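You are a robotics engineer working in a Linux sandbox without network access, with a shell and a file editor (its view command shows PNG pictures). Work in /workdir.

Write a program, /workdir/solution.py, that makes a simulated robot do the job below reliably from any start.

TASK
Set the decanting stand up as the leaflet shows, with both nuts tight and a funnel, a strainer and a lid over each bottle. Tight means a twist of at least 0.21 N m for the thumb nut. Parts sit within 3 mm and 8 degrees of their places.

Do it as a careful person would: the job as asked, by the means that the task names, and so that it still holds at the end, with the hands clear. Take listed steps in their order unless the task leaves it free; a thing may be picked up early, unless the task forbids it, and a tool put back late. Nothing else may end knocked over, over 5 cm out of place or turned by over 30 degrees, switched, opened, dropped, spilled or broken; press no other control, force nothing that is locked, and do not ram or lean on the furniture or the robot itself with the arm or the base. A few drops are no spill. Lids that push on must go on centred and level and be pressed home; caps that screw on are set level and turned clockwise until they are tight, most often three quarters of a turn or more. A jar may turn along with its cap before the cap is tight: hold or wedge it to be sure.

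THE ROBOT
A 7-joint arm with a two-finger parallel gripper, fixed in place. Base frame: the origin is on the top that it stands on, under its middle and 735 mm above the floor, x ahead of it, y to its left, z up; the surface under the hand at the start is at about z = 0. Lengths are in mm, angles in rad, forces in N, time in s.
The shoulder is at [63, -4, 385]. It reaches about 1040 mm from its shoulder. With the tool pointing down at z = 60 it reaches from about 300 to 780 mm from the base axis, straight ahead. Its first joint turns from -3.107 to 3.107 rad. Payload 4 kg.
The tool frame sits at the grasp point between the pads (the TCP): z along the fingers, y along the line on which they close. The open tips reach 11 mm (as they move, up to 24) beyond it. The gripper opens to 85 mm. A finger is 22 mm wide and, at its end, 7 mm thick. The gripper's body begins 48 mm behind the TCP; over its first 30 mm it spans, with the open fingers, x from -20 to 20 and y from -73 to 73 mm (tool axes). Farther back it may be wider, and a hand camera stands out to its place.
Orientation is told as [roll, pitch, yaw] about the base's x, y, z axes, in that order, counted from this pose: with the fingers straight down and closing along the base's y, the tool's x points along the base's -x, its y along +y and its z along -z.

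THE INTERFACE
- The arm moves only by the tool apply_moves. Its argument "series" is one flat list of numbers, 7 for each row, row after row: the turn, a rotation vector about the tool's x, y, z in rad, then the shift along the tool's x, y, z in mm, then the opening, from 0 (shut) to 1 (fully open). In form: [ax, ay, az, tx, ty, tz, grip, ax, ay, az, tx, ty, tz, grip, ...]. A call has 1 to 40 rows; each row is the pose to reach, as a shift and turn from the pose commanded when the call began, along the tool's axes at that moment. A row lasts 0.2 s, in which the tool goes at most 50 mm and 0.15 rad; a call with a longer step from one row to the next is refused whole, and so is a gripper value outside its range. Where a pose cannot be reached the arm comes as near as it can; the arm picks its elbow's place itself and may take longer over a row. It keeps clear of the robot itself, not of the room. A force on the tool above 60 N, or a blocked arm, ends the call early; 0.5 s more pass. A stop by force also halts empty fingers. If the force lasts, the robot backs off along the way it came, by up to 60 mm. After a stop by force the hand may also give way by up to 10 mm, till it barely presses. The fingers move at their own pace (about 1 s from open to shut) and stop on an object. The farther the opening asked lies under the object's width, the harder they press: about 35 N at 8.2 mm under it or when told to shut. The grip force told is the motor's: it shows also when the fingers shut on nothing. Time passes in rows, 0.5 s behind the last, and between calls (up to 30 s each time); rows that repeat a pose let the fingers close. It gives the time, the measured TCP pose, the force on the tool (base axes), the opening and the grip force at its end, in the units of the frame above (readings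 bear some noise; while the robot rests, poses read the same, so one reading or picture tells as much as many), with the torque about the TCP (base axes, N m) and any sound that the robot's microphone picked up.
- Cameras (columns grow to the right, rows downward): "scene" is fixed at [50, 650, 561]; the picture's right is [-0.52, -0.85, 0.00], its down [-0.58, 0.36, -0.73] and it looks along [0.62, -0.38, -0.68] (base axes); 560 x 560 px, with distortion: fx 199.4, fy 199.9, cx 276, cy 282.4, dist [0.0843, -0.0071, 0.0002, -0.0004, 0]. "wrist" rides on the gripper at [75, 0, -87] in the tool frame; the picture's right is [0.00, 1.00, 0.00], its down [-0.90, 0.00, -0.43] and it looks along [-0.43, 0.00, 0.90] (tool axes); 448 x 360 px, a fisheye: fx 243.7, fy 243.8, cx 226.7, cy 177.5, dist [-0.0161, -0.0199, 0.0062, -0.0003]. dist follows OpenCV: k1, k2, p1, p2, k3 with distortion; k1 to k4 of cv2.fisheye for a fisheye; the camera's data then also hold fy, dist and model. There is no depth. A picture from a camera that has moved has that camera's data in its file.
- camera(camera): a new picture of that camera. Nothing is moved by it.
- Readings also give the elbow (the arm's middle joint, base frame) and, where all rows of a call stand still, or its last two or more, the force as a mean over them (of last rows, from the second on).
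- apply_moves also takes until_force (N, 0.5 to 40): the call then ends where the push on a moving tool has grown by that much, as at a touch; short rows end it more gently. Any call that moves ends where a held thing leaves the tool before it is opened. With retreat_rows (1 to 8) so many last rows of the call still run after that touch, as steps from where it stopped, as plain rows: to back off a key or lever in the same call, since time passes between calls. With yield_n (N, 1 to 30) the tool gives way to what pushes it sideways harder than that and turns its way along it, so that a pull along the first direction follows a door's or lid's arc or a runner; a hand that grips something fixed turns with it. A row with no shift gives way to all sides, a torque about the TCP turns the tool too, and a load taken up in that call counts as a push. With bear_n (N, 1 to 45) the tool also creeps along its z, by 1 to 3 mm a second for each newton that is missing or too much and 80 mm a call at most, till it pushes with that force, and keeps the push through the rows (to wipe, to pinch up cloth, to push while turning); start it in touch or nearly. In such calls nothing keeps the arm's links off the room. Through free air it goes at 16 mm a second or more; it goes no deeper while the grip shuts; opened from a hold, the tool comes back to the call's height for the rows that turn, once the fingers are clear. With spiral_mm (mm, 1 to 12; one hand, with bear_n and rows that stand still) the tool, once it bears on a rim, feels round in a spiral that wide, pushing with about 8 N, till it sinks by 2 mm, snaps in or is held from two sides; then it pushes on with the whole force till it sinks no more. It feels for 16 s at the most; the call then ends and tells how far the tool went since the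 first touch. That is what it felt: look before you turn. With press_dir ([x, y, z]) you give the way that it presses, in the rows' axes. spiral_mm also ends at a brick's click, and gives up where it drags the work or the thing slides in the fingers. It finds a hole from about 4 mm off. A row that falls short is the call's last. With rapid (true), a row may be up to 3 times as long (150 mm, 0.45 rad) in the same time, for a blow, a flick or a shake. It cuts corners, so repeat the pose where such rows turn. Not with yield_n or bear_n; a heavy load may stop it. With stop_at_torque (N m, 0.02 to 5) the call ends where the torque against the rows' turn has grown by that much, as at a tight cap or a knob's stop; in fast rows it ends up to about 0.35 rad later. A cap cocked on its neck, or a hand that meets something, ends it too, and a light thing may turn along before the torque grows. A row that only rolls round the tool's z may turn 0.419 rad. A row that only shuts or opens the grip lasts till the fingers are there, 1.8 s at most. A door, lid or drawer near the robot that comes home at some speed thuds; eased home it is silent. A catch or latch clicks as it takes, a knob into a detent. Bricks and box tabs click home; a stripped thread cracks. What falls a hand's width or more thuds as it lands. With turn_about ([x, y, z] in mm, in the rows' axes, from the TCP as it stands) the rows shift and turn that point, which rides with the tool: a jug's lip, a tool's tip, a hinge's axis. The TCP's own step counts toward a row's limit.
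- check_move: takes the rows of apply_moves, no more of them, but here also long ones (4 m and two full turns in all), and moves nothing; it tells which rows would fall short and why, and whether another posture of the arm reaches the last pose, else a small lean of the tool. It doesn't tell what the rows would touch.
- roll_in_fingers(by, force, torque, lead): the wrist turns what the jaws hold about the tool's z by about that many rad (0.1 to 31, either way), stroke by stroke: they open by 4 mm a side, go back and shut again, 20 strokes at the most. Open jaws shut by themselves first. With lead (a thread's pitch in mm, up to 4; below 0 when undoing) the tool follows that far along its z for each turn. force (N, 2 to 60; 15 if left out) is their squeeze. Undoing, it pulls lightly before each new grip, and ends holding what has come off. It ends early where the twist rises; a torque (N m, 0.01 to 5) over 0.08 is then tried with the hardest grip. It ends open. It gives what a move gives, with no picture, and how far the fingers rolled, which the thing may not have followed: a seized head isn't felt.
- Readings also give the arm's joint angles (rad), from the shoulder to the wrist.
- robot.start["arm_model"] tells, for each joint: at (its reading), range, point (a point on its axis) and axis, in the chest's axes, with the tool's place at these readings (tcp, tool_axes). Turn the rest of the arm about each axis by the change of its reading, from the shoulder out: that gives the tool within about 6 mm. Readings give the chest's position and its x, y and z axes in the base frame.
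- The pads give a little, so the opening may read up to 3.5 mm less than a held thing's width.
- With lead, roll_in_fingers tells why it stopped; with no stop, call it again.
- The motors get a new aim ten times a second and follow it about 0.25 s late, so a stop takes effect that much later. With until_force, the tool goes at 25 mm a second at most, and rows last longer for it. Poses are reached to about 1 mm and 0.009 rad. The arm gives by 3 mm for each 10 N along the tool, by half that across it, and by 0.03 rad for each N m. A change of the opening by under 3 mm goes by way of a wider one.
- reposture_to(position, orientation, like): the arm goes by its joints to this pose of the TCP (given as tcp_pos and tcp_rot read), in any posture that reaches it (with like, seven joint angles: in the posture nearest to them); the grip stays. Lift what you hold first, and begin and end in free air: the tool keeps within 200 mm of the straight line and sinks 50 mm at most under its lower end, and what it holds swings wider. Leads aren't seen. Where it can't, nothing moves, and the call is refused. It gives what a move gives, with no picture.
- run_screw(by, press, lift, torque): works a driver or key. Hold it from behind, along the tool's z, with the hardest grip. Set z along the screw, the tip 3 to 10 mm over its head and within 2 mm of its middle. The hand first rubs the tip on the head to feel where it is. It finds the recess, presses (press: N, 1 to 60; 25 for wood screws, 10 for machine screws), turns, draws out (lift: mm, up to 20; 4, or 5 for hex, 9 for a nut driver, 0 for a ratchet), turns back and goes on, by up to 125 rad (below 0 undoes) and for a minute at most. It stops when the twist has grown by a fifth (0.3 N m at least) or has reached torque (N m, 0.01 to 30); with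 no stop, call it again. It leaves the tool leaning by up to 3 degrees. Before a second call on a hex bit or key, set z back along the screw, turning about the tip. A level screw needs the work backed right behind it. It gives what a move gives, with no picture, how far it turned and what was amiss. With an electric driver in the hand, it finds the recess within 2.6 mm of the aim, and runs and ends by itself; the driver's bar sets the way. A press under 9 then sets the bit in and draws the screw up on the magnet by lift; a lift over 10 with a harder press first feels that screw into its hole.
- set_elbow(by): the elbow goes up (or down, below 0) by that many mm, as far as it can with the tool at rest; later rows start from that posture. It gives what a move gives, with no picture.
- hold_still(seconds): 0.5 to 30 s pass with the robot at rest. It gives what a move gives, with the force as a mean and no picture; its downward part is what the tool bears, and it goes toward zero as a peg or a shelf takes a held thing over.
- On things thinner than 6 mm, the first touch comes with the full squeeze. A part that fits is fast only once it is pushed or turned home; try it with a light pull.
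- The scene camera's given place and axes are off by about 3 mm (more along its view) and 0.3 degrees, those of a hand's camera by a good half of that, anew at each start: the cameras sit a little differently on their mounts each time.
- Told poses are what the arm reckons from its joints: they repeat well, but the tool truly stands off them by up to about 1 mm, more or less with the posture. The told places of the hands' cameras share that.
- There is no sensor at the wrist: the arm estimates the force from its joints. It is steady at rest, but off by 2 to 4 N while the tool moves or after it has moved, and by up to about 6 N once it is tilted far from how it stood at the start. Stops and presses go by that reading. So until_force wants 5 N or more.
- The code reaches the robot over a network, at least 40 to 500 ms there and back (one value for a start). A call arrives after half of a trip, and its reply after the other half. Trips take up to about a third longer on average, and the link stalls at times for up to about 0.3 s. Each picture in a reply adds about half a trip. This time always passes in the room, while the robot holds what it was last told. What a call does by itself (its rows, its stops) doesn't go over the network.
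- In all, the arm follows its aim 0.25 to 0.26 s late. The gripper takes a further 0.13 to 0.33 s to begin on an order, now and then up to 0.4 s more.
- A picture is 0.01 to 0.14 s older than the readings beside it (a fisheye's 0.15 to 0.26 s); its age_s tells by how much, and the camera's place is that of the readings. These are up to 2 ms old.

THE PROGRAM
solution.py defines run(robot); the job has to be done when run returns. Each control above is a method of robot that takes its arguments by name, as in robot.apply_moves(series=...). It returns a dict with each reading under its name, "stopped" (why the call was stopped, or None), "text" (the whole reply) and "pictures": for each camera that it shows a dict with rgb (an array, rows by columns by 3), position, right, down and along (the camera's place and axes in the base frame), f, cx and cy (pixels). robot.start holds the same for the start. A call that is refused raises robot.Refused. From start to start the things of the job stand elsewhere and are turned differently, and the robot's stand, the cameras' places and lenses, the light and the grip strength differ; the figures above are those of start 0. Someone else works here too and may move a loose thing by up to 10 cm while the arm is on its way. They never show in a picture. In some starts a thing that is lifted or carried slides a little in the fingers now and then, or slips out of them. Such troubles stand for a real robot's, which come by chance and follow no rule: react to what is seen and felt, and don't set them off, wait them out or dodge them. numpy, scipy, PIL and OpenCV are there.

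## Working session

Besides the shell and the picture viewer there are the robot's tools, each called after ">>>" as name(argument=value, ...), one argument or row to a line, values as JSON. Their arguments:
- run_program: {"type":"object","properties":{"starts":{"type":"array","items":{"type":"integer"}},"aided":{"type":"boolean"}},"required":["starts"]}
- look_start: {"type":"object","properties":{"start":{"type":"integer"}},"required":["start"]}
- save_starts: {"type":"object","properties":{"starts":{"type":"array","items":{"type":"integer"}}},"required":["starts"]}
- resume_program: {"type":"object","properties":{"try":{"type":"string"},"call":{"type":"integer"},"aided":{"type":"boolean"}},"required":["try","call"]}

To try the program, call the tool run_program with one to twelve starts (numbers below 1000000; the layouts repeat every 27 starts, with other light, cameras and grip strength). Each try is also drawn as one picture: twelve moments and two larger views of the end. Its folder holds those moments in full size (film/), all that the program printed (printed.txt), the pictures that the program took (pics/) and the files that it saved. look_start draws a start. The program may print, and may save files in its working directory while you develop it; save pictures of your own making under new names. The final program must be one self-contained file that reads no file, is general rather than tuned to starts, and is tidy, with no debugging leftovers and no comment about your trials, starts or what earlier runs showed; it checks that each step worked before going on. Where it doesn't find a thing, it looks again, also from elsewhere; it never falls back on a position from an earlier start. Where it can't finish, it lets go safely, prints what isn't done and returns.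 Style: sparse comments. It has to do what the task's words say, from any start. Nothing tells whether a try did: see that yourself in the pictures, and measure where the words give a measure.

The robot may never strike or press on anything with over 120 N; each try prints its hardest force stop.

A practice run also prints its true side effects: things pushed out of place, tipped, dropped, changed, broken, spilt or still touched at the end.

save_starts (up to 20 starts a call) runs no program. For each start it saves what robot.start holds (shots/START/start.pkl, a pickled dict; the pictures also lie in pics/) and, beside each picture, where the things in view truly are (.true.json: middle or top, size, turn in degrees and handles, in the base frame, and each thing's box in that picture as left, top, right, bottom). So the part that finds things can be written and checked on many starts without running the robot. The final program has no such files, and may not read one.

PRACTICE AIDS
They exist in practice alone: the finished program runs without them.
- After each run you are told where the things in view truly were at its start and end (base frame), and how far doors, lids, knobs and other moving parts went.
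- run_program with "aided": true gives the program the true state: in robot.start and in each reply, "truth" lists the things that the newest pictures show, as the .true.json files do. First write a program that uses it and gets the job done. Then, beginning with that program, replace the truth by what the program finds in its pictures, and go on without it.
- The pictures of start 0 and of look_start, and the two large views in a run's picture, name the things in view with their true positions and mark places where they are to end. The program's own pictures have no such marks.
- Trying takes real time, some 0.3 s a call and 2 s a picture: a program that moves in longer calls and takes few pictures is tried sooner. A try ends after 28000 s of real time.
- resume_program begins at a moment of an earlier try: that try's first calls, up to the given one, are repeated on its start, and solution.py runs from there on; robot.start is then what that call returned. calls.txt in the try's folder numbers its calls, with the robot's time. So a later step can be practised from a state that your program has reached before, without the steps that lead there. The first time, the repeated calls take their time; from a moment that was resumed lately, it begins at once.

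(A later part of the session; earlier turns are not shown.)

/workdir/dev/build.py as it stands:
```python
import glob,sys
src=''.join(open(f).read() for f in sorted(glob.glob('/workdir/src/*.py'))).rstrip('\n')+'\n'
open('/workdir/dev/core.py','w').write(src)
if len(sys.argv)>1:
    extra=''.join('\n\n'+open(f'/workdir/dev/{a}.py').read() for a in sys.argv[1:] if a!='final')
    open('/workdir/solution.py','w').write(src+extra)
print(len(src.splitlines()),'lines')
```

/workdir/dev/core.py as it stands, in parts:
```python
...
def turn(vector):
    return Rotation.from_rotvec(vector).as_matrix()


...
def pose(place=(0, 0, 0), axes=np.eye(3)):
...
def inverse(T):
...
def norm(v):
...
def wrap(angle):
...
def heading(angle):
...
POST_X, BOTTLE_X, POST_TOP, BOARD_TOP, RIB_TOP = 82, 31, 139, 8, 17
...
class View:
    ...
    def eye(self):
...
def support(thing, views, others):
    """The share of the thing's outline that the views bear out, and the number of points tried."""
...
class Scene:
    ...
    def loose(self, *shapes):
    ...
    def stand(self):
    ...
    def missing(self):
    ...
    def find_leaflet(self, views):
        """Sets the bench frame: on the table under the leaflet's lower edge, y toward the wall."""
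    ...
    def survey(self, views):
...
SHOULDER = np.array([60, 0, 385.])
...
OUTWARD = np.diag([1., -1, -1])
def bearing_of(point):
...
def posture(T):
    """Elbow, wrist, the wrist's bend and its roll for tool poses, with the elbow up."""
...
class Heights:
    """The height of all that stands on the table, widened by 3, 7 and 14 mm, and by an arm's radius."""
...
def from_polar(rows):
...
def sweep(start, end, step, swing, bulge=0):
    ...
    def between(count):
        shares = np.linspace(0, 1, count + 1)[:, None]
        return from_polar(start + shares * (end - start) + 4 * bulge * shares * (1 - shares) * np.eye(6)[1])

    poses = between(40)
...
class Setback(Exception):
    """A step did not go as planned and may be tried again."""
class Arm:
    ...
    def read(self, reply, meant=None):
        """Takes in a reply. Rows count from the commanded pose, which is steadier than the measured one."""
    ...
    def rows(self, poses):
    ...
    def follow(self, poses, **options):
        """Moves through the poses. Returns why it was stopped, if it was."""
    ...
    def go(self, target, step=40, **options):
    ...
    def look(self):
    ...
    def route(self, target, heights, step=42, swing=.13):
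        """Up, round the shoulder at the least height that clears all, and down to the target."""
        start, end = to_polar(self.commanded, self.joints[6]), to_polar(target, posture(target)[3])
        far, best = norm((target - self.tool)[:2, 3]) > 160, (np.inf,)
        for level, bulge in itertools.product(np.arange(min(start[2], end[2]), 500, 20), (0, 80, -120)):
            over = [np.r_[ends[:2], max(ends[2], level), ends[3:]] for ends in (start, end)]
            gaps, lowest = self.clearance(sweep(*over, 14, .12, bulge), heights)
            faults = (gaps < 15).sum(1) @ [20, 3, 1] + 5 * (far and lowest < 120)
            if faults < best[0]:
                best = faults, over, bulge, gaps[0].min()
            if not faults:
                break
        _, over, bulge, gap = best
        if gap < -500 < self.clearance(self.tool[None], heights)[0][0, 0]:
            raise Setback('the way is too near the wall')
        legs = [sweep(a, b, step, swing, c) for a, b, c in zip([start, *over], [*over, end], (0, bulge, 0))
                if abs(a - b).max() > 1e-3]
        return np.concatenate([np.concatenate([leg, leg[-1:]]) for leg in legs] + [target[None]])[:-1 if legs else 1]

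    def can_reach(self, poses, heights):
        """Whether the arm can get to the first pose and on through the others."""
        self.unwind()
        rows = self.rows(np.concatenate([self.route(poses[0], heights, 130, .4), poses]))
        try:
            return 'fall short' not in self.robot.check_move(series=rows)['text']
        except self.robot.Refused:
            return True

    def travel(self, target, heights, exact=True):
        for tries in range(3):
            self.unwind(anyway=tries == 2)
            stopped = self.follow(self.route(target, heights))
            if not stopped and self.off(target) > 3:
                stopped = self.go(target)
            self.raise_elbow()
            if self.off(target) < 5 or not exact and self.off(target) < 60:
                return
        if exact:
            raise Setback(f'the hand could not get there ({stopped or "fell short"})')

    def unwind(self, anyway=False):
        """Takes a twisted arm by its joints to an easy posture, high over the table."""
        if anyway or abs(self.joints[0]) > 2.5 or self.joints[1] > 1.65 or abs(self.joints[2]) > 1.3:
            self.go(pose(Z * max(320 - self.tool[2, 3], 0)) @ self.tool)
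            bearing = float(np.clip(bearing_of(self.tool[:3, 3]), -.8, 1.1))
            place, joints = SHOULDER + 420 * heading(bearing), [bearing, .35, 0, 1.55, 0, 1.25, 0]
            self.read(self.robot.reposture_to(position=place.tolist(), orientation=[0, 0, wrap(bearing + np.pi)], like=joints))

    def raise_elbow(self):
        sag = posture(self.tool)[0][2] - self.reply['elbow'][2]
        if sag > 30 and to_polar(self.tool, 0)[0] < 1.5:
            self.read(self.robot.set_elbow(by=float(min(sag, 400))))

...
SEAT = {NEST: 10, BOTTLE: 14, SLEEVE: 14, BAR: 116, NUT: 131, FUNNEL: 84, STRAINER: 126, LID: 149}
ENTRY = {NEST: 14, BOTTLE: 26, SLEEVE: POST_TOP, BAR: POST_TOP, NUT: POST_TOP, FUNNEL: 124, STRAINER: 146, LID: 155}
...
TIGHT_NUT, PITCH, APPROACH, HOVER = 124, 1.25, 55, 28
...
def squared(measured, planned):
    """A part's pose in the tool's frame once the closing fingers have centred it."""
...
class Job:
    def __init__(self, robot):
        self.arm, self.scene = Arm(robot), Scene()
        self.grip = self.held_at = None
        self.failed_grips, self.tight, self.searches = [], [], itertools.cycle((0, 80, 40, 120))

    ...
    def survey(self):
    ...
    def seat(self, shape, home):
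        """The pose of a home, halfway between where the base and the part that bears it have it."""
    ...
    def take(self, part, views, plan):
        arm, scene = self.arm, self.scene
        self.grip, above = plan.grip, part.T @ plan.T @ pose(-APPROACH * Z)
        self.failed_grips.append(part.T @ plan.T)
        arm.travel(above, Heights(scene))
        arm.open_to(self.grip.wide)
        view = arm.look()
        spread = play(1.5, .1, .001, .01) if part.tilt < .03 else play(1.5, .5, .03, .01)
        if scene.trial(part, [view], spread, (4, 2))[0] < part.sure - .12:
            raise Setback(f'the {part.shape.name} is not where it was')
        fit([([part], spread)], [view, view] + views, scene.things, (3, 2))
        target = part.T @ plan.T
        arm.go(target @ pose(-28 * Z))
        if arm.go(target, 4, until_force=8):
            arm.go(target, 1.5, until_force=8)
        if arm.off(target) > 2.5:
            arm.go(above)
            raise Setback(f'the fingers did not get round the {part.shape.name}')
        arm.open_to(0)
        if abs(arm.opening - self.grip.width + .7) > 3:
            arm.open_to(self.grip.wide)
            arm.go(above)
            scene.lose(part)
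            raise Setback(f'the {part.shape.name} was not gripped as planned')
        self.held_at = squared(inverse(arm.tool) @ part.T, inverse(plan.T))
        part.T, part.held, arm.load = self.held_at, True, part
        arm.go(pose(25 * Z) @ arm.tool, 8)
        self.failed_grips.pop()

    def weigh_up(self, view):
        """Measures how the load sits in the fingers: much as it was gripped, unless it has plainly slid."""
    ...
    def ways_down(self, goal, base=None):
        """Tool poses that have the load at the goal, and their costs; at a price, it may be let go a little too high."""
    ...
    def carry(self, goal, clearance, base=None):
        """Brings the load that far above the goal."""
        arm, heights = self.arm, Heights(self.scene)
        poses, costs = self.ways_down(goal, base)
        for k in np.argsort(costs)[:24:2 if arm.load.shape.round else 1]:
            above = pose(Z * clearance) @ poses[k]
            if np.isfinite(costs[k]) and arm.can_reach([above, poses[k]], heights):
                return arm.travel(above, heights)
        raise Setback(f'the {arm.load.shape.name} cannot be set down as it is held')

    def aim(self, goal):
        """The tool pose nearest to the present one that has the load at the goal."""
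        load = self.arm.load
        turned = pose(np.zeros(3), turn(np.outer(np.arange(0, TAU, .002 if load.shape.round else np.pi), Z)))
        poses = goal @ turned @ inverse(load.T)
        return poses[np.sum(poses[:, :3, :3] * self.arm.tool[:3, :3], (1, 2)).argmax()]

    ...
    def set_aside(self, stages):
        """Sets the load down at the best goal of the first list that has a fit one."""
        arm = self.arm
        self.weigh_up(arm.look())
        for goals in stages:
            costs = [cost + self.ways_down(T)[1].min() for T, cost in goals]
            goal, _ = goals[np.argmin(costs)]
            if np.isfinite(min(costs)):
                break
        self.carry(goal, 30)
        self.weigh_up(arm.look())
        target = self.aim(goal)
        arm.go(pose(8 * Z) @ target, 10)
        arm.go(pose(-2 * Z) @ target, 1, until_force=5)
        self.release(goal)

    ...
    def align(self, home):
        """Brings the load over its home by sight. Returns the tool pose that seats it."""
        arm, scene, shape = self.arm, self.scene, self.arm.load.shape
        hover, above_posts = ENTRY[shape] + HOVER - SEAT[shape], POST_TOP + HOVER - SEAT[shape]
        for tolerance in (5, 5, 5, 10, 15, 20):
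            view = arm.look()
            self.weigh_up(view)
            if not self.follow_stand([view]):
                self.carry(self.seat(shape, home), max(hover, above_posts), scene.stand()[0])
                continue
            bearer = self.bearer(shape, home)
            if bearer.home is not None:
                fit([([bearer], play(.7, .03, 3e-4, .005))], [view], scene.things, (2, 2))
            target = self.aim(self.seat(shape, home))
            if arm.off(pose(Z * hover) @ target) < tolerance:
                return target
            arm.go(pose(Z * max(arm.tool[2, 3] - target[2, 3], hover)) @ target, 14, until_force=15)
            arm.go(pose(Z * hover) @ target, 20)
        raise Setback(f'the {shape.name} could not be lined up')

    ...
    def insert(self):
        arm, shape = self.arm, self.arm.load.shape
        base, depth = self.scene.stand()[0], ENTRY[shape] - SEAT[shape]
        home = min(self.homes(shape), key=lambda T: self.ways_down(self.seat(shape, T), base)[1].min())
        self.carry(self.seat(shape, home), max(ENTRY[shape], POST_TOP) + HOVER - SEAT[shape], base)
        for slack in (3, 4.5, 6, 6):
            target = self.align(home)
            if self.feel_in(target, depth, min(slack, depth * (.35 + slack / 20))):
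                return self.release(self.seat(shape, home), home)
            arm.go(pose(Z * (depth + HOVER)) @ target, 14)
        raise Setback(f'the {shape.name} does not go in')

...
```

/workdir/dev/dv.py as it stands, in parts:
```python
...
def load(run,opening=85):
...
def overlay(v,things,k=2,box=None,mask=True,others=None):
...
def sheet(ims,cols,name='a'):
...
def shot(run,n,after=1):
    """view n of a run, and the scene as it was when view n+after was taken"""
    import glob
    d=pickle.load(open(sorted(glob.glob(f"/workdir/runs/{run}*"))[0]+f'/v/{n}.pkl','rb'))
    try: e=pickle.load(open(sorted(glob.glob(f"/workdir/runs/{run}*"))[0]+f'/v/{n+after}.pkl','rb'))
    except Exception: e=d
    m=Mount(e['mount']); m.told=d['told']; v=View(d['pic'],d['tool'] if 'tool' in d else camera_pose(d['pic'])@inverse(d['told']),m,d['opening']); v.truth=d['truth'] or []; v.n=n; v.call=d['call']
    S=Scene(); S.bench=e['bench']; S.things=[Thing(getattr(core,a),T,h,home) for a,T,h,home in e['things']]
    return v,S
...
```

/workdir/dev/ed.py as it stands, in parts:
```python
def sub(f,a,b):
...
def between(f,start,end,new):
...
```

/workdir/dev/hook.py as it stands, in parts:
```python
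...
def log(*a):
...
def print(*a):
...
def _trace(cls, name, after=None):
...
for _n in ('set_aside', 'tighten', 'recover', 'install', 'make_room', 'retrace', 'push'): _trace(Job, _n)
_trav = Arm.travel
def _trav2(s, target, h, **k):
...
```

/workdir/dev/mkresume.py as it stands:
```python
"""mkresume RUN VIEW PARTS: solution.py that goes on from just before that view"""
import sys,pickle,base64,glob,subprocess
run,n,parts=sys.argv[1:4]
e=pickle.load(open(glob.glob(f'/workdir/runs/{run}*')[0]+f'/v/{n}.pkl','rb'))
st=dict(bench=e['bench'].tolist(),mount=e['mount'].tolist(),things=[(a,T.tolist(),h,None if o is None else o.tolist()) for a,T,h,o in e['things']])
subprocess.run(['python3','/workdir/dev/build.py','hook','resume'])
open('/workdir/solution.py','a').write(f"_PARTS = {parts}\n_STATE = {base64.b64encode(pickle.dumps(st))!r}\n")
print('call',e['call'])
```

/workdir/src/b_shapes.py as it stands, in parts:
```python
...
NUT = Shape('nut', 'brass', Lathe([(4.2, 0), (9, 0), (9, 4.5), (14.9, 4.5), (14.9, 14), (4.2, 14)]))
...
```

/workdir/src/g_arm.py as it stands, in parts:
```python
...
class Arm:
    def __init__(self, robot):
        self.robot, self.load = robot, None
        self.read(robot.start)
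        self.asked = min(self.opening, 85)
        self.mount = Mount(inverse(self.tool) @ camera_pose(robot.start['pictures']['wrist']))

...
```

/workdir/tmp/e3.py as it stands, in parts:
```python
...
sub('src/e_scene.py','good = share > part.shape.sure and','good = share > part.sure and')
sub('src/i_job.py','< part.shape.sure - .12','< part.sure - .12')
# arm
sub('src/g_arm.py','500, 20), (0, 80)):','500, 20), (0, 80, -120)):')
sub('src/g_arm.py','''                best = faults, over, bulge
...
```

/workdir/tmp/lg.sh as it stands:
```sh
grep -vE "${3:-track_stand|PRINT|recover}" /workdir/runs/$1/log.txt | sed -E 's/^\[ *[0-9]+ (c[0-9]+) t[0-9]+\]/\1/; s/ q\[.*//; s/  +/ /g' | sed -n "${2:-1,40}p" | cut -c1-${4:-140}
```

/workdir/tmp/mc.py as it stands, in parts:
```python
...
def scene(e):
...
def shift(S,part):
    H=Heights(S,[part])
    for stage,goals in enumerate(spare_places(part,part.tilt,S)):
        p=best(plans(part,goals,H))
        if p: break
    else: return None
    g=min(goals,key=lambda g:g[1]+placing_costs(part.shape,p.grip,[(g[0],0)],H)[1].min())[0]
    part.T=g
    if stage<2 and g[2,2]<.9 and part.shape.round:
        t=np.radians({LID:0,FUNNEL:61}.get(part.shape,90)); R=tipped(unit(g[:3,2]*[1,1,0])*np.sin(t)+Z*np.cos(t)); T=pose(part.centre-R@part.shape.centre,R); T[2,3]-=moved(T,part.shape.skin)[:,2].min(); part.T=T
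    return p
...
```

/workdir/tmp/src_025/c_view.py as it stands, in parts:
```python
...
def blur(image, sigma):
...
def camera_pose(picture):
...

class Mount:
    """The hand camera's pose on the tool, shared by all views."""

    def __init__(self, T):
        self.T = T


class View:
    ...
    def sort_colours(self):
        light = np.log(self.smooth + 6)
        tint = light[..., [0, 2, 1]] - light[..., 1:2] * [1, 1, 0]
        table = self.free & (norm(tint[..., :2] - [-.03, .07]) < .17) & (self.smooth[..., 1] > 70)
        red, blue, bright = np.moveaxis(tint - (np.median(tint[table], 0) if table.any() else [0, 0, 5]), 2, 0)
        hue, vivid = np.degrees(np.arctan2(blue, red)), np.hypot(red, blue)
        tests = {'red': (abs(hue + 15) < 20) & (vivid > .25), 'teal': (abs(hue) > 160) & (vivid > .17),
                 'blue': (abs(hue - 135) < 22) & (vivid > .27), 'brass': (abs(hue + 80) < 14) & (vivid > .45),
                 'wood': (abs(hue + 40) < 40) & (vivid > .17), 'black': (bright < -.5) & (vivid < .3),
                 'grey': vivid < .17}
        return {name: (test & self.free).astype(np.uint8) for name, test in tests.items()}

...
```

```bash
cd /workdir && cp -r src tmp/src_029 && python3 - <<'E'
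import sys; sys.path.insert(0,'dev')
from ed import *
f='src/c_view.py'
sub(f,'''class Mount:
    """The hand camera's pose on the tool, shared by all views."""

    def __init__(self, T):
        self.T = T
''','''def tints(image):
    """Red and blue against green, and the brightness, as logarithms."""
    light = np.log(image + 6)
    return light[..., [0, 2, 1]] - light[..., 1:2] * [1, 1, 0]


class Mount:
    """The hand camera's pose on the tool and the tint that it gives the table, shared by all views."""

    def __init__(self, T, overview):
        tint = tints(blur(overview.astype(np.float32), 2))
        self.T, self.grey = T, np.median(tint[tint[..., 2] > np.median(tint[..., 2]) - .3], 0)
''')
between(f,'        light = np.log(self.smooth + 6)\n','        hue, vivid','''        tint = tints(self.smooth) - self.mount.grey
        table = self.free & (norm(tint[..., :2]) < .17) & (tint[..., 2] > -.75)
        red, blue, bright = np.moveaxis(tint - (np.median(tint[table], 0) if table.any() else 0), 2, 0)
''')
f='src/g_arm.py'
sub(f,'''        self.mount = Mount(inverse(self.tool) @ camera_pose(robot.start['pictures']['wrist']))''','''        picture = robot.start['pictures']['wrist']
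        self.mount = Mount(inverse(self.tool) @ camera_pose(picture), picture['rgb'])''')
sub('dev/dv.py',"m=Mount(e['mount']);","m=Mount(e['mount'],cv2.imread(sorted(glob.glob(f'/workdir/runs/{run}*'))[0]+'/pics/000_wrist.png')[...,::-1]);")
E
cat dev/ed.py; grep -n "Mount(" -r dev tmp/*.py src | cut -c1-110 | head -20; sed -n '/def sort_colours/,/return {name/p' src/c_view.py; cat dev/resume.py; python3 dev/build.py hook
cat > tmp/wb4.py <<'E'
import sys,glob,os; sys.path.insert(0,'/workdir/dev')
from dv import *
ref={int(r[0]):r[1:4] for r in np.load('tmp/wb.npy')}; d=[]
for r in sorted(glob.glob('runs/0*')):
    s=int(r.split('start')[1].split('_')[0])
    if s in ref and os.path.exists(r+'/pics/000_wrist.png'): d.append([s,*(Mount(None,cv2.imread(r+'/pics/000_wrist.png')[...,::-1]).grey-ref[s])])
d=np.array(d); print(np.percentile(d[:,1:],[0,10,50,90,100],axis=0))
E
python3 tmp/wb4.py; ls tmp/*.py | tr '\n' ' '
```

```text
def sub(f,a,b):
    f='/workdir/'+f; s=open(f).read(); assert s.count(a)==1,(f,a[:60],s.count(a)); open(f,'w').write(s.replace(a,b))
def between(f,start,end,new):
    f='/workdir/'+f; s=open(f).read(); assert s.count(start)==1,(f,start,s.count(start)); i=s.index(start); j=s.index(end,i+len(start)) if end else len(s); open(f,'w').write(s[:i]+new+s[j:])
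dev/core.py:1055:        self.mount = Mount(inverse(self.tool) @ camera_pose(robot.start['pictures']['wrist'])
dev/dv.py:10:    m=Mount(told); m.told=told
dev/dv.py:49:    m=Mount(e['mount'],cv2.imread(sorted(glob.glob(f'/workdir/runs/{run}*'))[0]+'/pics/000_wrist.
tmp/wb2.py:7:    v=View(p,tool,Mount(inverse(tool)@camera_pose(p)),85)
src/g_arm.py:14:        self.mount = Mount(inverse(self.tool) @ camera_pose(picture), picture['rgb'])
    def sort_colours(self):
        tint = tints(self.smooth) - self.mount.grey
        table = self.free & (norm(tint[..., :2]) < .17) & (tint[..., 2] > -.75)
        red, blue, bright = np.moveaxis(tint - (np.median(tint[table], 0) if table.any() else 0), 2, 0)
        hue, vivid = np.degrees(np.arctan2(blue, red)), np.hypot(red, blue)
        tests = {'red': (abs(hue + 15) < 20) & (vivid > .25), 'teal': (abs(hue) > 160) & (vivid > .17),
                 'blue': (abs(hue - 135) < 22) & (vivid > .27), 'brass': (abs(hue + 80) < 14) & (vivid > .45),
                 'wood': (abs(hue + 40) < 40) & (vivid > .17), 'black': (bright < -.5) & (vivid < .3),
                 'grey': vivid < .17}
        return {name: (test & self.free).astype(np.uint8) for name, test in tests.items()}

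import base64 as _b64
def _restore(job):
    e = _pk.loads(_b64.b64decode(_STATE)); S = job.scene
    S.bench = e['bench']; S.things = [Thing(globals()[a], np.array(T), h, None if home is None else np.array(home)) for a, T, h, home in e['things']]
    S.bench = np.array(S.bench); S.confirmed = list(S.things); job.arm.mount.T = np.array(e['mount'])
    job.tight = [t for t in S.all(NUT) if t.home is not None]
Job.survey = _restore
_ainit = Arm.__init__
def _ainit2(s, robot):
    robot.start = robot.camera(camera='wrist') | robot.hold_still(seconds=.5) | {'pictures': robot.r.camera(camera='wrist')['pictures']}; _ainit(s, robot)
Arm.__init__ = _ainit2
_rem = Job.remaining
def _adv(s, f=Job.advance):
    n = len(s.remaining()); f(s)
    if len(s.remaining()) < n:
        _S['done'] = _S.get('done', 0) + 1
        if _S['done'] >= _PARTS: s.remaining = lambda: []; s.final_check = lambda: None
Job.advance = _adv
1879 lines
[[-0.03 -0.03 -0.25]
 [-0.01 -0.01 -0.16]
 [-0.   -0.   -0.02]
 [ 0.    0.01  0.13]
 [ 0.01  0.05  0.19]]
tmp/c1.py tmp/e1.py tmp/e2.py tmp/e3.py tmp/f1.py tmp/f2.py tmp/f3.py tmp/f4.py tmp/f5.py tmp/f6.py tmp/f7.py tmp/f8.py tmp/f9.py tmp/g1.py tmp/g2.py tmp/g3.py tmp/g4.py tmp/g5.py tmp/g6.py tmp/g7.py tmp/g8.py tmp/list.py tmp/m2.py tmp/mc.py tmp/mcd.py tmp/mcd2.py tmp/meas.py tmp/n1.py tmp/n2.py tmp/n3.py tmp/n4.py tmp/ov.py tmp/p1.py tmp/p2.py tmp/p3.py tmp/p4.py tmp/q1.py tmp/r1.py tmp/r2.py tmp/rect.py tmp/scenes.py tmp/sheet.py tmp/sv.py tmp/t1.py tmp/t10.py tmp/t11.py tmp/t2.py tmp/t3.py tmp/t4.py tmp/t5.py tmp/t6.py tmp/t7.py tmp/t8.py tmp/t9.py tmp/tol.py tmp/tol2.py tmp/tol3.py tmp/tr.py tmp/wb.py tmp/wb2.py tmp/wb3.py tmp/wb4.py tmp/why.py 
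```

```bash
cd /workdir && cat > tmp/s1.py <<'E'
import sys; sys.path.insert(0,'/workdir/dev')
from dv import *
run=sys.argv[1]; last=int(sys.argv[2])
V=[shot(run,n,0)[0] for n in range(last)]
for v in V: v.mount=V[0].mount
S=Scene(); t=time.time(); print(S.find_leaflet(V[:3])); S.survey(V); print(round(time.time()-t),'missing',[s.name for s in S.missing()])
T={}
for v in V:
    for x in v.truth: T[(x['name'],tuple(x['centre']))]=x
for th in S.things[2:]:
    c=min(T.values(),key=lambda x:norm(np.array(x['centre'])-th.centre)); print(th.shape.name,th.centre,round(support(th,V,S.things)[0],2),c['name'],(np.array(c['centre'])-th.centre))
pal={'red':(0,0,255),'teal':(200,200,0),'blue':(255,0,0),'brass':(0,255,255),'wood':(0,100,180),'black':(0,0,0),'grey':(160,160,160)}
ims=[]
for n in (4,8,11):
    v=V[n]; im=np.full(v.rgb.shape,255,'u1')
    for k in ('grey','wood','red','teal','blue','brass','black'): im[v.colours[k]>0]=pal[k]
    ims+=[overlay(v,S.things[1:],.9,None,False,S.things),cv2.resize(im,None,fx=.9,fy=.9)]
sheet(ims[::2]+ims[1::2],3)
E
OPENBLAS_NUM_THREADS=1 python3 tmp/s1.py 029_start108 15
```

```text
True
30 missing []
board [ 583.46 -114.65   24.38] 0.66 second decanting stand parts board [-0.46 -2.35  0.62]
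board [222.85 242.69  11.48] 0.67 first decanting stand parts board [0.15 1.31 0.52]
nest [199.11 157.51  15.98] 0.86 bottle nest [-0.11 -0.51  0.02]
lid [ 360.33 -175.96   10.96] 0.76 dust lid [-1.33 -1.04  0.04]
nut [ 96.76 280.83  16.52] 0.67 thumb nut [-1.76  0.17 -1.52]
nut [262.02 415.71   6.97] 0.76 thumb nut [0.98 0.29 0.03]
bar [225.63 247.87  20.97] 0.76 funnel bar [ 0.37 -0.87  0.03]
lid [315.04 -93.67  10.97] 0.72 dust lid [-1.04 -1.33  0.03]
sleeve [333.16 249.55  59.01] 0.78 spacer sleeve [ 0.84 -0.55 -0.01]
sleeve [290.91 291.62  59.01] 0.76 spacer sleeve [ 0.09 -0.62 -0.01]
funnel [ 467.94 -156.69   39.14] 0.59 cup funnel [ 0.06 -1.31 -0.14]
funnel [ 557.55 -192.61   39.09] 0.61 cup funnel [-0.55 -1.39 -0.09]
strainer [ 705.93 -121.12   22.48] 0.6 strainer cup [-0.93 -2.88  0.52]
strainer [ 484.1  -350.3    14.49] 0.63 strainer cup [-1.1  -1.7   0.51]
bottle [351.46  12.75  40.  ] 0.6 open frosted bottle [ 0.54 -0.75 -0.  ]
base [421.16 105.45  69.49] 0.61 steel stand base [ 0.84 -0.45  0.51]
bottle [ 556.24 -340.82   40.03] 0.52 open frosted bottle [-1.24 -2.18 -0.03]
```

View /workdir/tmp/a.png

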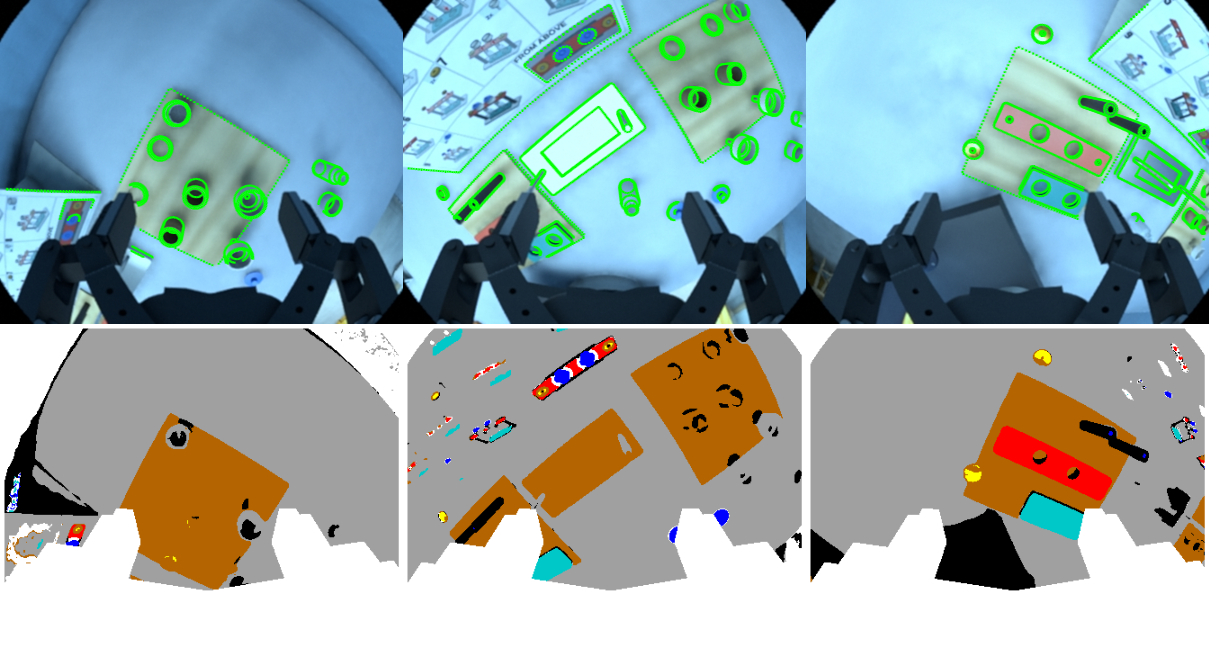

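```bash
cd /workdir && python3 - <<'E'
import sys; sys.path.insert(0,'dev')
from ed import *
f='src/c_view.py'
sub(f,'''        hue, vivid = np.degrees(np.arctan2(blue, red)), np.hypot(red, blue)
''','''        glare = (self.smooth.min(2) > 195) & (self.smooth.max(2) > 245)
        hue, vivid = np.degrees(np.arctan2(blue, red)), np.hypot(red, blue)
''')
sub(f,"'grey': vivid < .17}","'grey': (vivid < .17) | glare}")
f='src/f_room.py'
sub(f,'''        return from_polar(start + shares * (end - start) + 4 * bulge * shares * (1 - shares) * np.eye(6)[1])
''','''        rows = start + shares * (end - start)
        rows[:, 1:2] = np.maximum(rows[:, 1:2] + 4 * bulge * shares * (1 - shares), np.minimum(rows[:, 1:2], 280))
        return from_polar(rows)
''')
f='src/g_arm.py'
sub(f,'''        """Up, round the shoulder at the least height that clears all, and down to the target."""''','''        """Up, round the shoulder at the least height that clears all, and down to the target; None if a wall is in the way."""''')
sub(f,'''            raise Setback('the way is too near the wall')
''','''            return None
''')
between(f,'''        rows = self.rows(np.concatenate([self.route(poses[0], heights, 130, .4), poses]))''','''        except self.robot.Refused:''','''        way = self.route(poses[0], heights, 130, .4)
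        try:
            return way is not None and 'fall short' not in self.robot.check_move(series=self.rows(np.vstack([way, poses])))['text']
''')
sub(f,'''            stopped = self.follow(self.route(target, heights))
''','''            way = self.route(target, heights)
            stopped = 'a wall is in the way' if way is None else self.follow(way)
''')
between(f,'''    def unwind(self, anyway=False):''','''    def raise_elbow''','''    def reposture(self, target, like):
        """Goes by the joints to a pose in free air. Returns whether there was a way."""
        angles = Rotation.from_matrix(target[:3, :3] @ np.diag([-1, 1, -1])).as_euler('xyz')
        try:
            self.read(self.robot.reposture_to(position=target[:3, 3].tolist(), orientation=angles.tolist(), like=like))
        except self.robot.Refused:
            return False
        return True

    def unwind(self, anyway=False):
        """Takes a twisted arm to an easy posture, high over the table."""
        if anyway or abs(self.joints[0]) > 2.5 or self.joints[1] > 1.65 or abs(self.joints[2]) > 1.3:
            self.go(pose(Z * max(320 - self.tool[2, 3], 0)) @ self.tool)
            for bearing in (float(np.clip(bearing_of(self.tool[:3, 3]), -.8, 1.1)), .3):
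                easy = pose(SHOULDER + 420 * heading(bearing), turn(Z * bearing) @ OUTWARD)
                if self.reposture(easy, [bearing, .35, 0, 1.55, 0, 1.25, 0]):
                    break

    def swing_over(self, target):
        """Takes the posture that the target needs, high above it. Returns whether it could."""
        self.unwind(anyway=True)
        like = [float(bearing_of(target[:3, 3])), .5, 0, 1.8, 0, 0, float(posture(target)[3])]
        return self.reposture(pose([*target[:2, 3], 300], target[:3, :3]), like)

''')
f='src/i_job.py'
between(f,'''        """Brings the load that far above the goal."""''','''    def aim(self''','''        """Brings the load that far above the goal. Returns whether the arm could."""
        arm, heights = self.arm, Heights(self.scene)
        poses, costs = self.ways_down(goal, base)
        options = [poses[k] for k in np.argsort(costs)[:24:2 if arm.load.shape.round else 1] if np.isfinite(costs[k])]
        for k, T in enumerate(options + options[:2]):
            above = pose(Z * clearance) @ T
            if (k < len(options) or arm.swing_over(T)) and arm.can_reach([above, T], heights):
                arm.travel(above, heights)
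                return True
        return False

    def carry_home(self, home):
        shape = self.arm.load.shape
        if not self.carry(self.seat(shape, home), max(ENTRY[shape], POST_TOP) + HOVER - SEAT[shape], self.scene.stand()[0]):
            raise Setback(f'the {shape.name} cannot be fitted as it is held')

''')
between(f,'''        """Sets the load down at the best goal of the first list that has a fit one."""''','''        self.weigh_up(arm.look())
        target = self.aim(goal)''','''        """Sets the load down at the best goal of the first list that has a fit one, or else where it came from."""
        arm = self.arm
        self.weigh_up(arm.look())
        for goals in itertools.chain(stages, [[(self.taken_from, 0)]]):
            goal, _ = min(goals, key=lambda goal: goal[1] + self.ways_down(goal[0])[1].min())
            if self.carry(goal, 30):
                break
        else:
            raise Setback(f'the {arm.load.shape.name} cannot be set down as it is held')
''')
sub(f,"self.grip = self.held_at = None","self.grip = self.held_at = self.taken_from = None")
sub(f,'''        self.held_at = squared(inverse(arm.tool) @ part.T, inverse(plan.T))
''','''        self.held_at, self.taken_from = squared(inverse(arm.tool) @ part.T, inverse(plan.T)), part.T
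''')
sub(f,'''        hover, above_posts = ENTRY[shape] + HOVER - SEAT[shape], POST_TOP + HOVER - SEAT[shape]
''','''        hover = ENTRY[shape] + HOVER - SEAT[shape]
''')
sub(f,'''                self.carry(self.seat(shape, home), max(hover, above_posts), scene.stand()[0])
''','''                self.carry_home(home)
''')
sub(f,'''        self.carry(self.seat(shape, home), max(ENTRY[shape], POST_TOP) + HOVER - SEAT[shape], base)
''','''        self.carry_home(home)
''')
E
python3 dev/build.py hook; python3 - <<'E'
import sys; sys.path.insert(0,'/workdir/dev')
from core import *
for b in (.3,1.):
    print(Rotation.from_matrix(turn(Z*b)@OUTWARD@np.diag([-1,1,-1])).as_euler('xyz'), wrap(b+np.pi))
E
grep -h "reposture_to" runs/02*/log.txt | wc -l; grep -h "no way there" runs/02*/log.txt | cut -c1-250 | head -3; sh tmp/lg.sh 029_start119 '1,300' 'PRINT' 150 | grep -B3 "no way there" | head -12; grep -n "c27[0-9] \|c26[0-9] " runs/029_start120/log.txt | cut -c1-60 | head -3
```

```text
1906 lines
[ 0.          0.         -2.84159265] -2.8415926535897933
[ 0.          0.         -2.14159265] -2.141592653589793
23
[1506 c490 t940] PRINT Setback: it found no way there; nothing moved
[1512 c495 t945] PRINT Setback: it found no way there; nothing moved
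82:[ 945 c264 t550] measure nut@[231.8 337.8  15.2]T178 [v73
83:[1022 c272 t587] take nut@[231.8 337.6  15.4]T179 [v73 v7
84:[1024 c273 t587] weigh_up v76 -> None [ 0.9  0.7 14.8]t45
```

```bash
cd /workdir && grep -n -B8 -A4 "PRINT Setback: it found no way" runs/029_start119/log.txt | sed -E 's/\[ *[0-9]+ (c[0-9]+) t[0-9]+\]/\1/; s/  +/ /g' | cut -c1-200 | head -24; python3 dev/mkresume.py 029_start120 73 2
```

```text
146-c476 take funnel@[446.5 123.5 31.3] [v143 v144] plan0.2 -> None tool [447. 123.1 92.7]t0 o42.1 lean0 q[0.595, 0.777, 0.41, 2.016, 2.492, -0.475, -2.492]
147-c479 set_elbow None [203.1, 353.2, 233.5] F [1.1, -2.0, -1.3]
148-c480 weigh_up v146 -> None [-0.7 -0.1 67.4]t0 0.63 [-0.5 -0.1 0.2]
149-c480 track_stand [v146] -> 0.77 [233.9 358.8 -0.3] 10.2
150-c483 weigh_up v147 -> None [-0.8 -0.1 67.4]t1 0.67 [-0.6 -0.1 0.2]
151-c483 track_stand [v147] -> 0.74 [234.3 358.5 -0.3] 10.1
152-c485 feel_in [204.1 353.1 151.4]t1 40 3 -> True funnel 0.1 err [ 0.1 0. -0.1]
153-c490 travel short [244.4 293.5 235. ]t0 [204. 351.7 319.8]t1 121 [2.15, 0.81, 1.709, 1.881, 2.33, -1.445, -2.702]
154:c490 PRINT Setback: it found no way there; nothing moved
155-c493 recover -> None 
156-c495 travel short [553.6 465.3 151. ]t0 [203.9 351.8 349.9]t1 418 [2.168, 0.777, 1.752, 1.819, 2.377, -1.508, -2.737]
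157:c495 PRINT Setback: it found no way there; nothing moved
158-c498 recover -> None 
159-c500 reposture_to None [250.7, 374.8, 384.8] F [1.0, -3.0, -0.9]
160-c504 measure funnel@[622. 442.8 31. ] [v148 v149] -> True funnel@[619.9 441.8 30.9] 0.76
161-c512 take funnel@[619.9 441.8 30.9] [v148 v149] plan0.9 -> None tool [620.3 442.4 91.3]t0 o42.1 lean0 q[0.681, 1.335, 0.072, 0.497, -0.073, 1.307, 0.054]
1906 lines
call 262
```

```bash
cd /workdir && python3 - <<'E'
import sys; sys.path.insert(0,'dev')
from ed import *
sub('src/g_arm.py','''        if anyway or abs(self.joints[0]) > 2.5 or self.joints[1] > 1.65 or abs(self.joints[2]) > 1.3:
''','''        flipped = abs(self.joints[4]) > 2 and self.tool[2, 2] < -.95
        if anyway or flipped or abs(self.joints[0]) > 2.5 or self.joints[1] > 1.65 or abs(self.joints[2]) > 1.3:
''')
s=open('/workdir/dev/hook.py').read()
if 'swing_over' not in s:
    s=s.replace("_trav = Arm.travel","_trace(Arm, 'swing_over', lambda s, t: f'{s.joints}')\n_trav = Arm.travel"); open('/workdir/dev/hook.py','w').write(s)
E
python3 dev/mkresume.py 029_start120 73 2
```

```text
1907 lines
call 262
```

>>> resume_program(
  try="029_start120",
  call=262,
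  aided=true,
)

```text
start 120: the program ran to its end; ended at 992 s after 116 calls; force stops 0; side effects: none; picture: runs/037_start120/film.png
truly, at the start (base frame, mm): steel stand base middle [375.0, 301.0, 70.0], turned 0.0 degrees; bottle nest middle [180.0, 202.0, 16.0], turned 0.0 degrees; funnel bar middle [135.0, 285.0, 21.0], turned 0.0 degrees; spacer sleeve middle [210.0, 362.0, 59.0], turned 0.0 degrees; open frosted bottle middle [798.0, 304.0, 14.0], turned 84.0 degrees; cup funnel middle [539.0, 332.0, 39.0], turned 101.0 degrees; strainer cup middle [772.0, 175.0, 20.0], turned 50.0 degrees; dust lid middle [375.0, 176.0, 11.0], turned 133.0 degrees; spacer sleeve middle [150.0, 362.0, 59.0], turned 0.0 degrees; open frosted bottle middle [470.0, 385.0, 40.0], turned 85.0 degrees; cup funnel middle [664.0, 113.0, 31.0], turned -120.0 degrees; strainer cup middle [523.0, 194.0, 23.0], turned 121.0 degrees; dust lid middle [645.0, 230.0, 19.0], turned -31.0 degrees; thumb nut middle [43.0, 381.0, 15.0], turned 169.0 degrees; thumb nut middle [86.0, 481.0, 7.0], turned -161.0 degrees; second decanting stand parts board middle [638.0, 285.0, 25.0], turned 2.0 degrees
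truly, at the end (base frame, mm): steel stand base middle [375.0, 300.0, 70.0], turned 0.0 degrees; bottle nest middle [376.0, 301.0, 18.0], turned -180.0 degrees; funnel bar middle [375.0, 300.0, 120.0], turned 0.0 degrees; spacer sleeve middle [294.0, 300.0, 65.0], turned -58.0 degrees; open frosted bottle middle [407.0, 301.0, 54.0], turned -165.0 degrees; cup funnel middle [539.0, 332.0, 39.0], turned 101.0 degrees; strainer cup middle [772.0, 175.0, 20.0], turned 50.0 degrees; dust lid middle [375.0, 176.0, 11.0], turned 133.0 degrees; spacer sleeve middle [457.0, 301.0, 65.0], turned 0.0 degrees; open frosted bottle middle [345.0, 301.0, 54.0], turned 66.0 degrees; cup funnel middle [664.0, 113.0, 31.0], turned -120.0 degrees; strainer cup middle [523.0, 194.0, 23.0], turned 121.0 degrees; dust lid middle [645.0, 230.0, 19.0], turned -31.0 degrees; thumb nut middle [457.0, 301.0, 131.0], turned 15.0 degrees; thumb nut middle [293.0, 300.0, 138.0], turned 79.0 degrees; first decanting stand parts board middle [135.0, 280.0, 12.0], turned 0.0 degrees
Not done: tighten a nut.
```

```bash
cd /workdir; ls runs | tail -9; sh tmp/lg.sh 037_start120 1,40 'PRINT|track_stand|set_elbow|roll_in' 130; grep swing runs/037*/log.txt | cut -c1-200
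```

```text
029_start119
029_start120
029_start122
029_start125
029_start126
029_start127
029_start128
029_start129
037_start120
c2 hold_still None [175.9, 383.6, 135.4] F [-0.3, -0.5, -0.9]
c6 measure nut@[231.8 337.8 15.2]T178 [v0 v1] -> True nut@[231.6 337.7 15.1]T179 0.64
c14 take nut@[231.6 337.7 15.1]T179 [v0 v1] plan18.8 -> None tool [224.9 342.8 57.5]t44 o29.6 lean135
c15 weigh_up v3 -> None [ 0.7 0.8 13.9]t45 0.52 [-0.1 0.8 0. ]
c16 check_move would fall short: row 11, 12, 13, 14, 15, 16, 17 (row 11: joint 6, 7 at its end (1 is at the shoulder); short by 4.
c17 check_move would fall short: row 11, 12, 13, 14, 15, 16, 17, 18 (row 11: joint 6, 7 at its end (1 is at the shoulder); short b
c19 reposture_to None [250.0, 374.0, 385.6] F [-0.4, 0.3, -0.8]
c20 reposture_to None [517.9, 95.4, 300.1] F [0.0, -0.9, -1.3]
c20 swing_over [518.1 95.4 28.1]t35 -> True [1.059, 0.735, 0.852, 1.562, 0.084, 1.147, -1.758]
c24 weigh_up v4 -> None [ 0.8 -0.8 14. ]t45 0.54 [-0. -0.8 0.1]
c29 set_aside -> None 
c33 measure nut@[520. 80. 15.9]T100 [v5 v6] -> True nut@[514.8 81.6 14.5]T89 0.63
c42 take nut@[514.8 81.6 14.5]T89 [v5 v6] plan4.3 -> None tool [515.7 67.7 51.1]t44 o27.8 lean45
c46 weigh_up v8 -> None [-7.3 -0. 26.7]t37 0.69 SLID
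c49 weigh_up v9 -> None [-9. 0.1 26.3]t44 0.64 SLID
c52 weigh_up v10 -> None [-7.7 0. 27.3]t37 0.69 SLID
c55 weigh_up v11 -> None [-9.2 0.1 26.6]t44 0.66 SLID
c58 weigh_up v12 -> None [-7.9 0. 27.4]t37 0.69 SLID
c60 feel_in [452.8 291.3 157.6]t37 8 3 -> True nut -2.0 err [0.1 1. 2.5]
c67 reposture_to None [424.5, 208.5, 385.0] F [0.5, -0.4, -0.3]
c69 at_home nut@[457. 300.7 138. ] [v13 v14] -> True nut@[457.7 301.1 138. ] 0.61[0.7 0.4 0.1] 0.63[0.9 0.6 1.3]
c69 install nut -> None 
c90 at_home nut@[457.4 300.7 131. ] [v16 v17] -> True nut@[458. 301.1 131. ] 0.63[0.7 0.4 0.1] 0.62[0.9 0.5 1.2]
c90 tighten nut@[457.7 301.1 138. ] -> None 
c94 measure nut@[ 87.6 482.7 7. ] [v18 v19] -> True nut@[ 86.7 481.8 7.1] 0.70
c102 take nut@[ 86.7 481.8 7.1] [v18 v19] plan1.3 -> None tool [ 86.6 481.6 50.7]t0 o30.0 lean0
c105 weigh_up v21 -> None [-0.2 0. 25.4]t0 0.68 [-0.3 0. 0. ]
c107 feel_in [293.6 299.8 156.4]t0 8 3 -> True nut 0.3 err [-0. -0. -0.3]
c114 at_home nut@[293.6 299.5 138. ] [v22 v23] -> True nut@[293.7 299.9 138. ] 0.65[0.2 0.4 0.2] 0.69[0.4 0.6 1.7]
c114 install nut -> None 
c115 END cpu 29 MB 166
[ 752 c20 t601] swing_over [518.1  95.4  28.1]t35 -> True [1.059, 0.735, 0.852, 1.562, 0.084, 1.147, -1.758]
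```

```bash
cd /workdir && sh tmp/lg.sh 029_start127 '1,400' 'PRINT|track_stand|set_elbow|recover|check_move|weigh' 120 | grep -A22 "DROP nut" | tail -26; echo; sh tmp/lg.sh 029_start129 '1,400' 'PRINT|track_stand|set_elbow|recover|check_move|weigh' 120 | grep -A12 "DROP nut" | tail -14
```

```text
c340 install nut -> None 
c344 measure nut@[102.7 561.3 7. ] [v90 v91] -> True nut@[101.7 562.7 7.2] 0.70
c352 take nut@[101.7 562.7 7.2] [v90 v91] plan1.1 -> None tool [101.6 562.8 51.4]t0 o29.7 lean0
c353 DROP nut 21 23 [421.9 338.5 192.6]
c355 install nut SETBACK slipped (forced)
c355 lose nut@[-0. 0. 18.7] [456.2 336.9 191.8] -> None 
c365 measure nut@[404.3 335.3 128.9]T8 [v95 v96] -> True nut@[401.6 336.3 123.9]T12 0.60
c365 push nut@[401.6 336.3 123.9]T12 -> False 
c365 lose nut@[401.6 336.3 123.9]T12 -> None 
c365 make_room nut@[401.6 336.3 123.9]T12 SETBACK there is no way to grip the nut
c365 install nut SETBACK there is no way to grip the nut
c430 install nut SETBACK no loose nut was found
c471 measure nut@[403.1 334.7 129.3]T5 [v145 v146] -> True nut@[400.8 336.8 122.9]T13 0.63
c475 measure nut@[400.8 336.8 122.9]T13 [v147 v148] -> True nut@[400.9 336.6 123.2]T15 0.64
c475 push nut@[400.9 336.6 123.2]T15 -> False 
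c475 lose nut@[400.9 336.6 123.2]T15 -> None 
c475 make_room nut@[400.9 336.6 123.2]T15 SETBACK there is no way to grip the nut
c475 install nut SETBACK there is no way to grip the nut
c482 lose funnel@[306.9 450.3 16.7]T66 -> None 
c544 install nut SETBACK no loose nut was found
c585 measure nut@[403.8 335.3 130.3]T3 [v199 v200] -> True nut@[401.7 336.6 124.3]T9 0.61
c589 measure nut@[401.7 336.6 124.3]T9 [v201 v202] -> True nut@[401. 337.1 122.3]T12 0.62
c589 push nut@[401. 337.1 122.3]T12 -> False 
c589 lose nut@[401. 337.1 122.3]T12 -> None 
c589 make_room nut@[401. 337.1 122.3]T12 SETBACK there is no way to grip the nut
c589 install nut SETBACK there is no way to grip the nut

c236 DROP nut 23 27 [303. 176.1 190.7]
c238 install nut SETBACK slipped (forced)
c238 lose nut@[-0.1 0. 18.6] [321.9 169.2 193.6] -> None 
c248 measure nut@[292.6 185.3 22.7]T21 [v68 v69] -> True nut@[292.4 185.8 23.4]T26 0.79
c248 push nut@[292.4 185.8 23.4]T26 -> False 
c248 lose nut@[292.4 185.8 23.4]T26 -> None 
c248 make_room nut@[292.4 185.8 23.4]T26 SETBACK there is no way to grip the nut
c248 install nut SETBACK there is no way to grip the nut
c259 measure nut@[292.6 186.3 23.6]T27 [v72 v73] -> True nut@[293.1 185.5 22.8]T27 0.81
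c259 push nut@[293.1 185.5 22.8]T27 -> False 
c259 lose nut@[293.1 185.5 22.8]T27 -> None 
c259 make_room nut@[293.1 185.5 22.8]T27 SETBACK there is no way to grip the nut
c259 install nut SETBACK there is no way to grip the nut
```

```bash
cd /workdir && cat > tmp/ov2.py <<'E'
import sys; sys.path.insert(0,'/workdir/dev')
from dv import *
ims=[]
for run,n,at in eval(sys.argv[1]):
    v,S=shot(run,n,0); ims.append(overlay(v,S.loose(NUT),3,(np.array(at,float),48),False,S.things))
sheet(ims,4)
E
python3 tmp/ov2.py "[('029_start127',95,(402,336,124)),('029_start127',96,(402,336,124)),('029_start129',68,(292,185,23)),('029_start129',69,(292,185,23))]"; sed -n '/^BOTTLE_X/,/^def hand_boxes/p' src/b_shapes.py | head -70; grep -n "NUT = \|BAR = \|BASE = \|NEST = " -A3 src/b_shapes.py | head -30
```

```text
164:BASE = Shape('base', 'grey', Plate(100, 45, 5, 0, 14, [(0, 61, 27, 1, 4)]),
165-             *(tube(4, 0, 14, POST_TOP, at=(x, 0)) for x in (-POST_X, POST_X)))
166:NEST = Shape('nest', 'teal', Plate(60, 26, 4, 0, 16, bores(BOTTLE_X, 15, 12)))
167:BAR = Shape('bar', 'red', Plate(100, 21, 5, 0, 8, bores(BOTTLE_X, 14, 8) + bores(POST_X, 4.75, 8)))
168-SLEEVE = Shape('sleeve', 'black', tube(8.9, 5.2, 0, 102))
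169:NUT = Shape('nut', 'brass', Lathe([(4.2, 0), (9, 0), (9, 4.5), (14.9, 4.5), (14.9, 14), (4.2, 14)]))
170-BOTTLE = Shape('bottle', 'grey', Lathe([(0, 0), (14, 0), (14, 59), (9.1, 66.7), (9.1, 80), (7.5, 80), (7.5, 2), (0, 2)]),
171-               lines=[loop(13, 13, 13, 3.5)[0] + 1.5 * Z])
172-FUNNEL = Shape('funnel', 'grey', Lathe([(3.5, 0), (5, 0), (5, 28), (13, 40), (21.5, 40), (21.5, 62), (19.3, 62),
```

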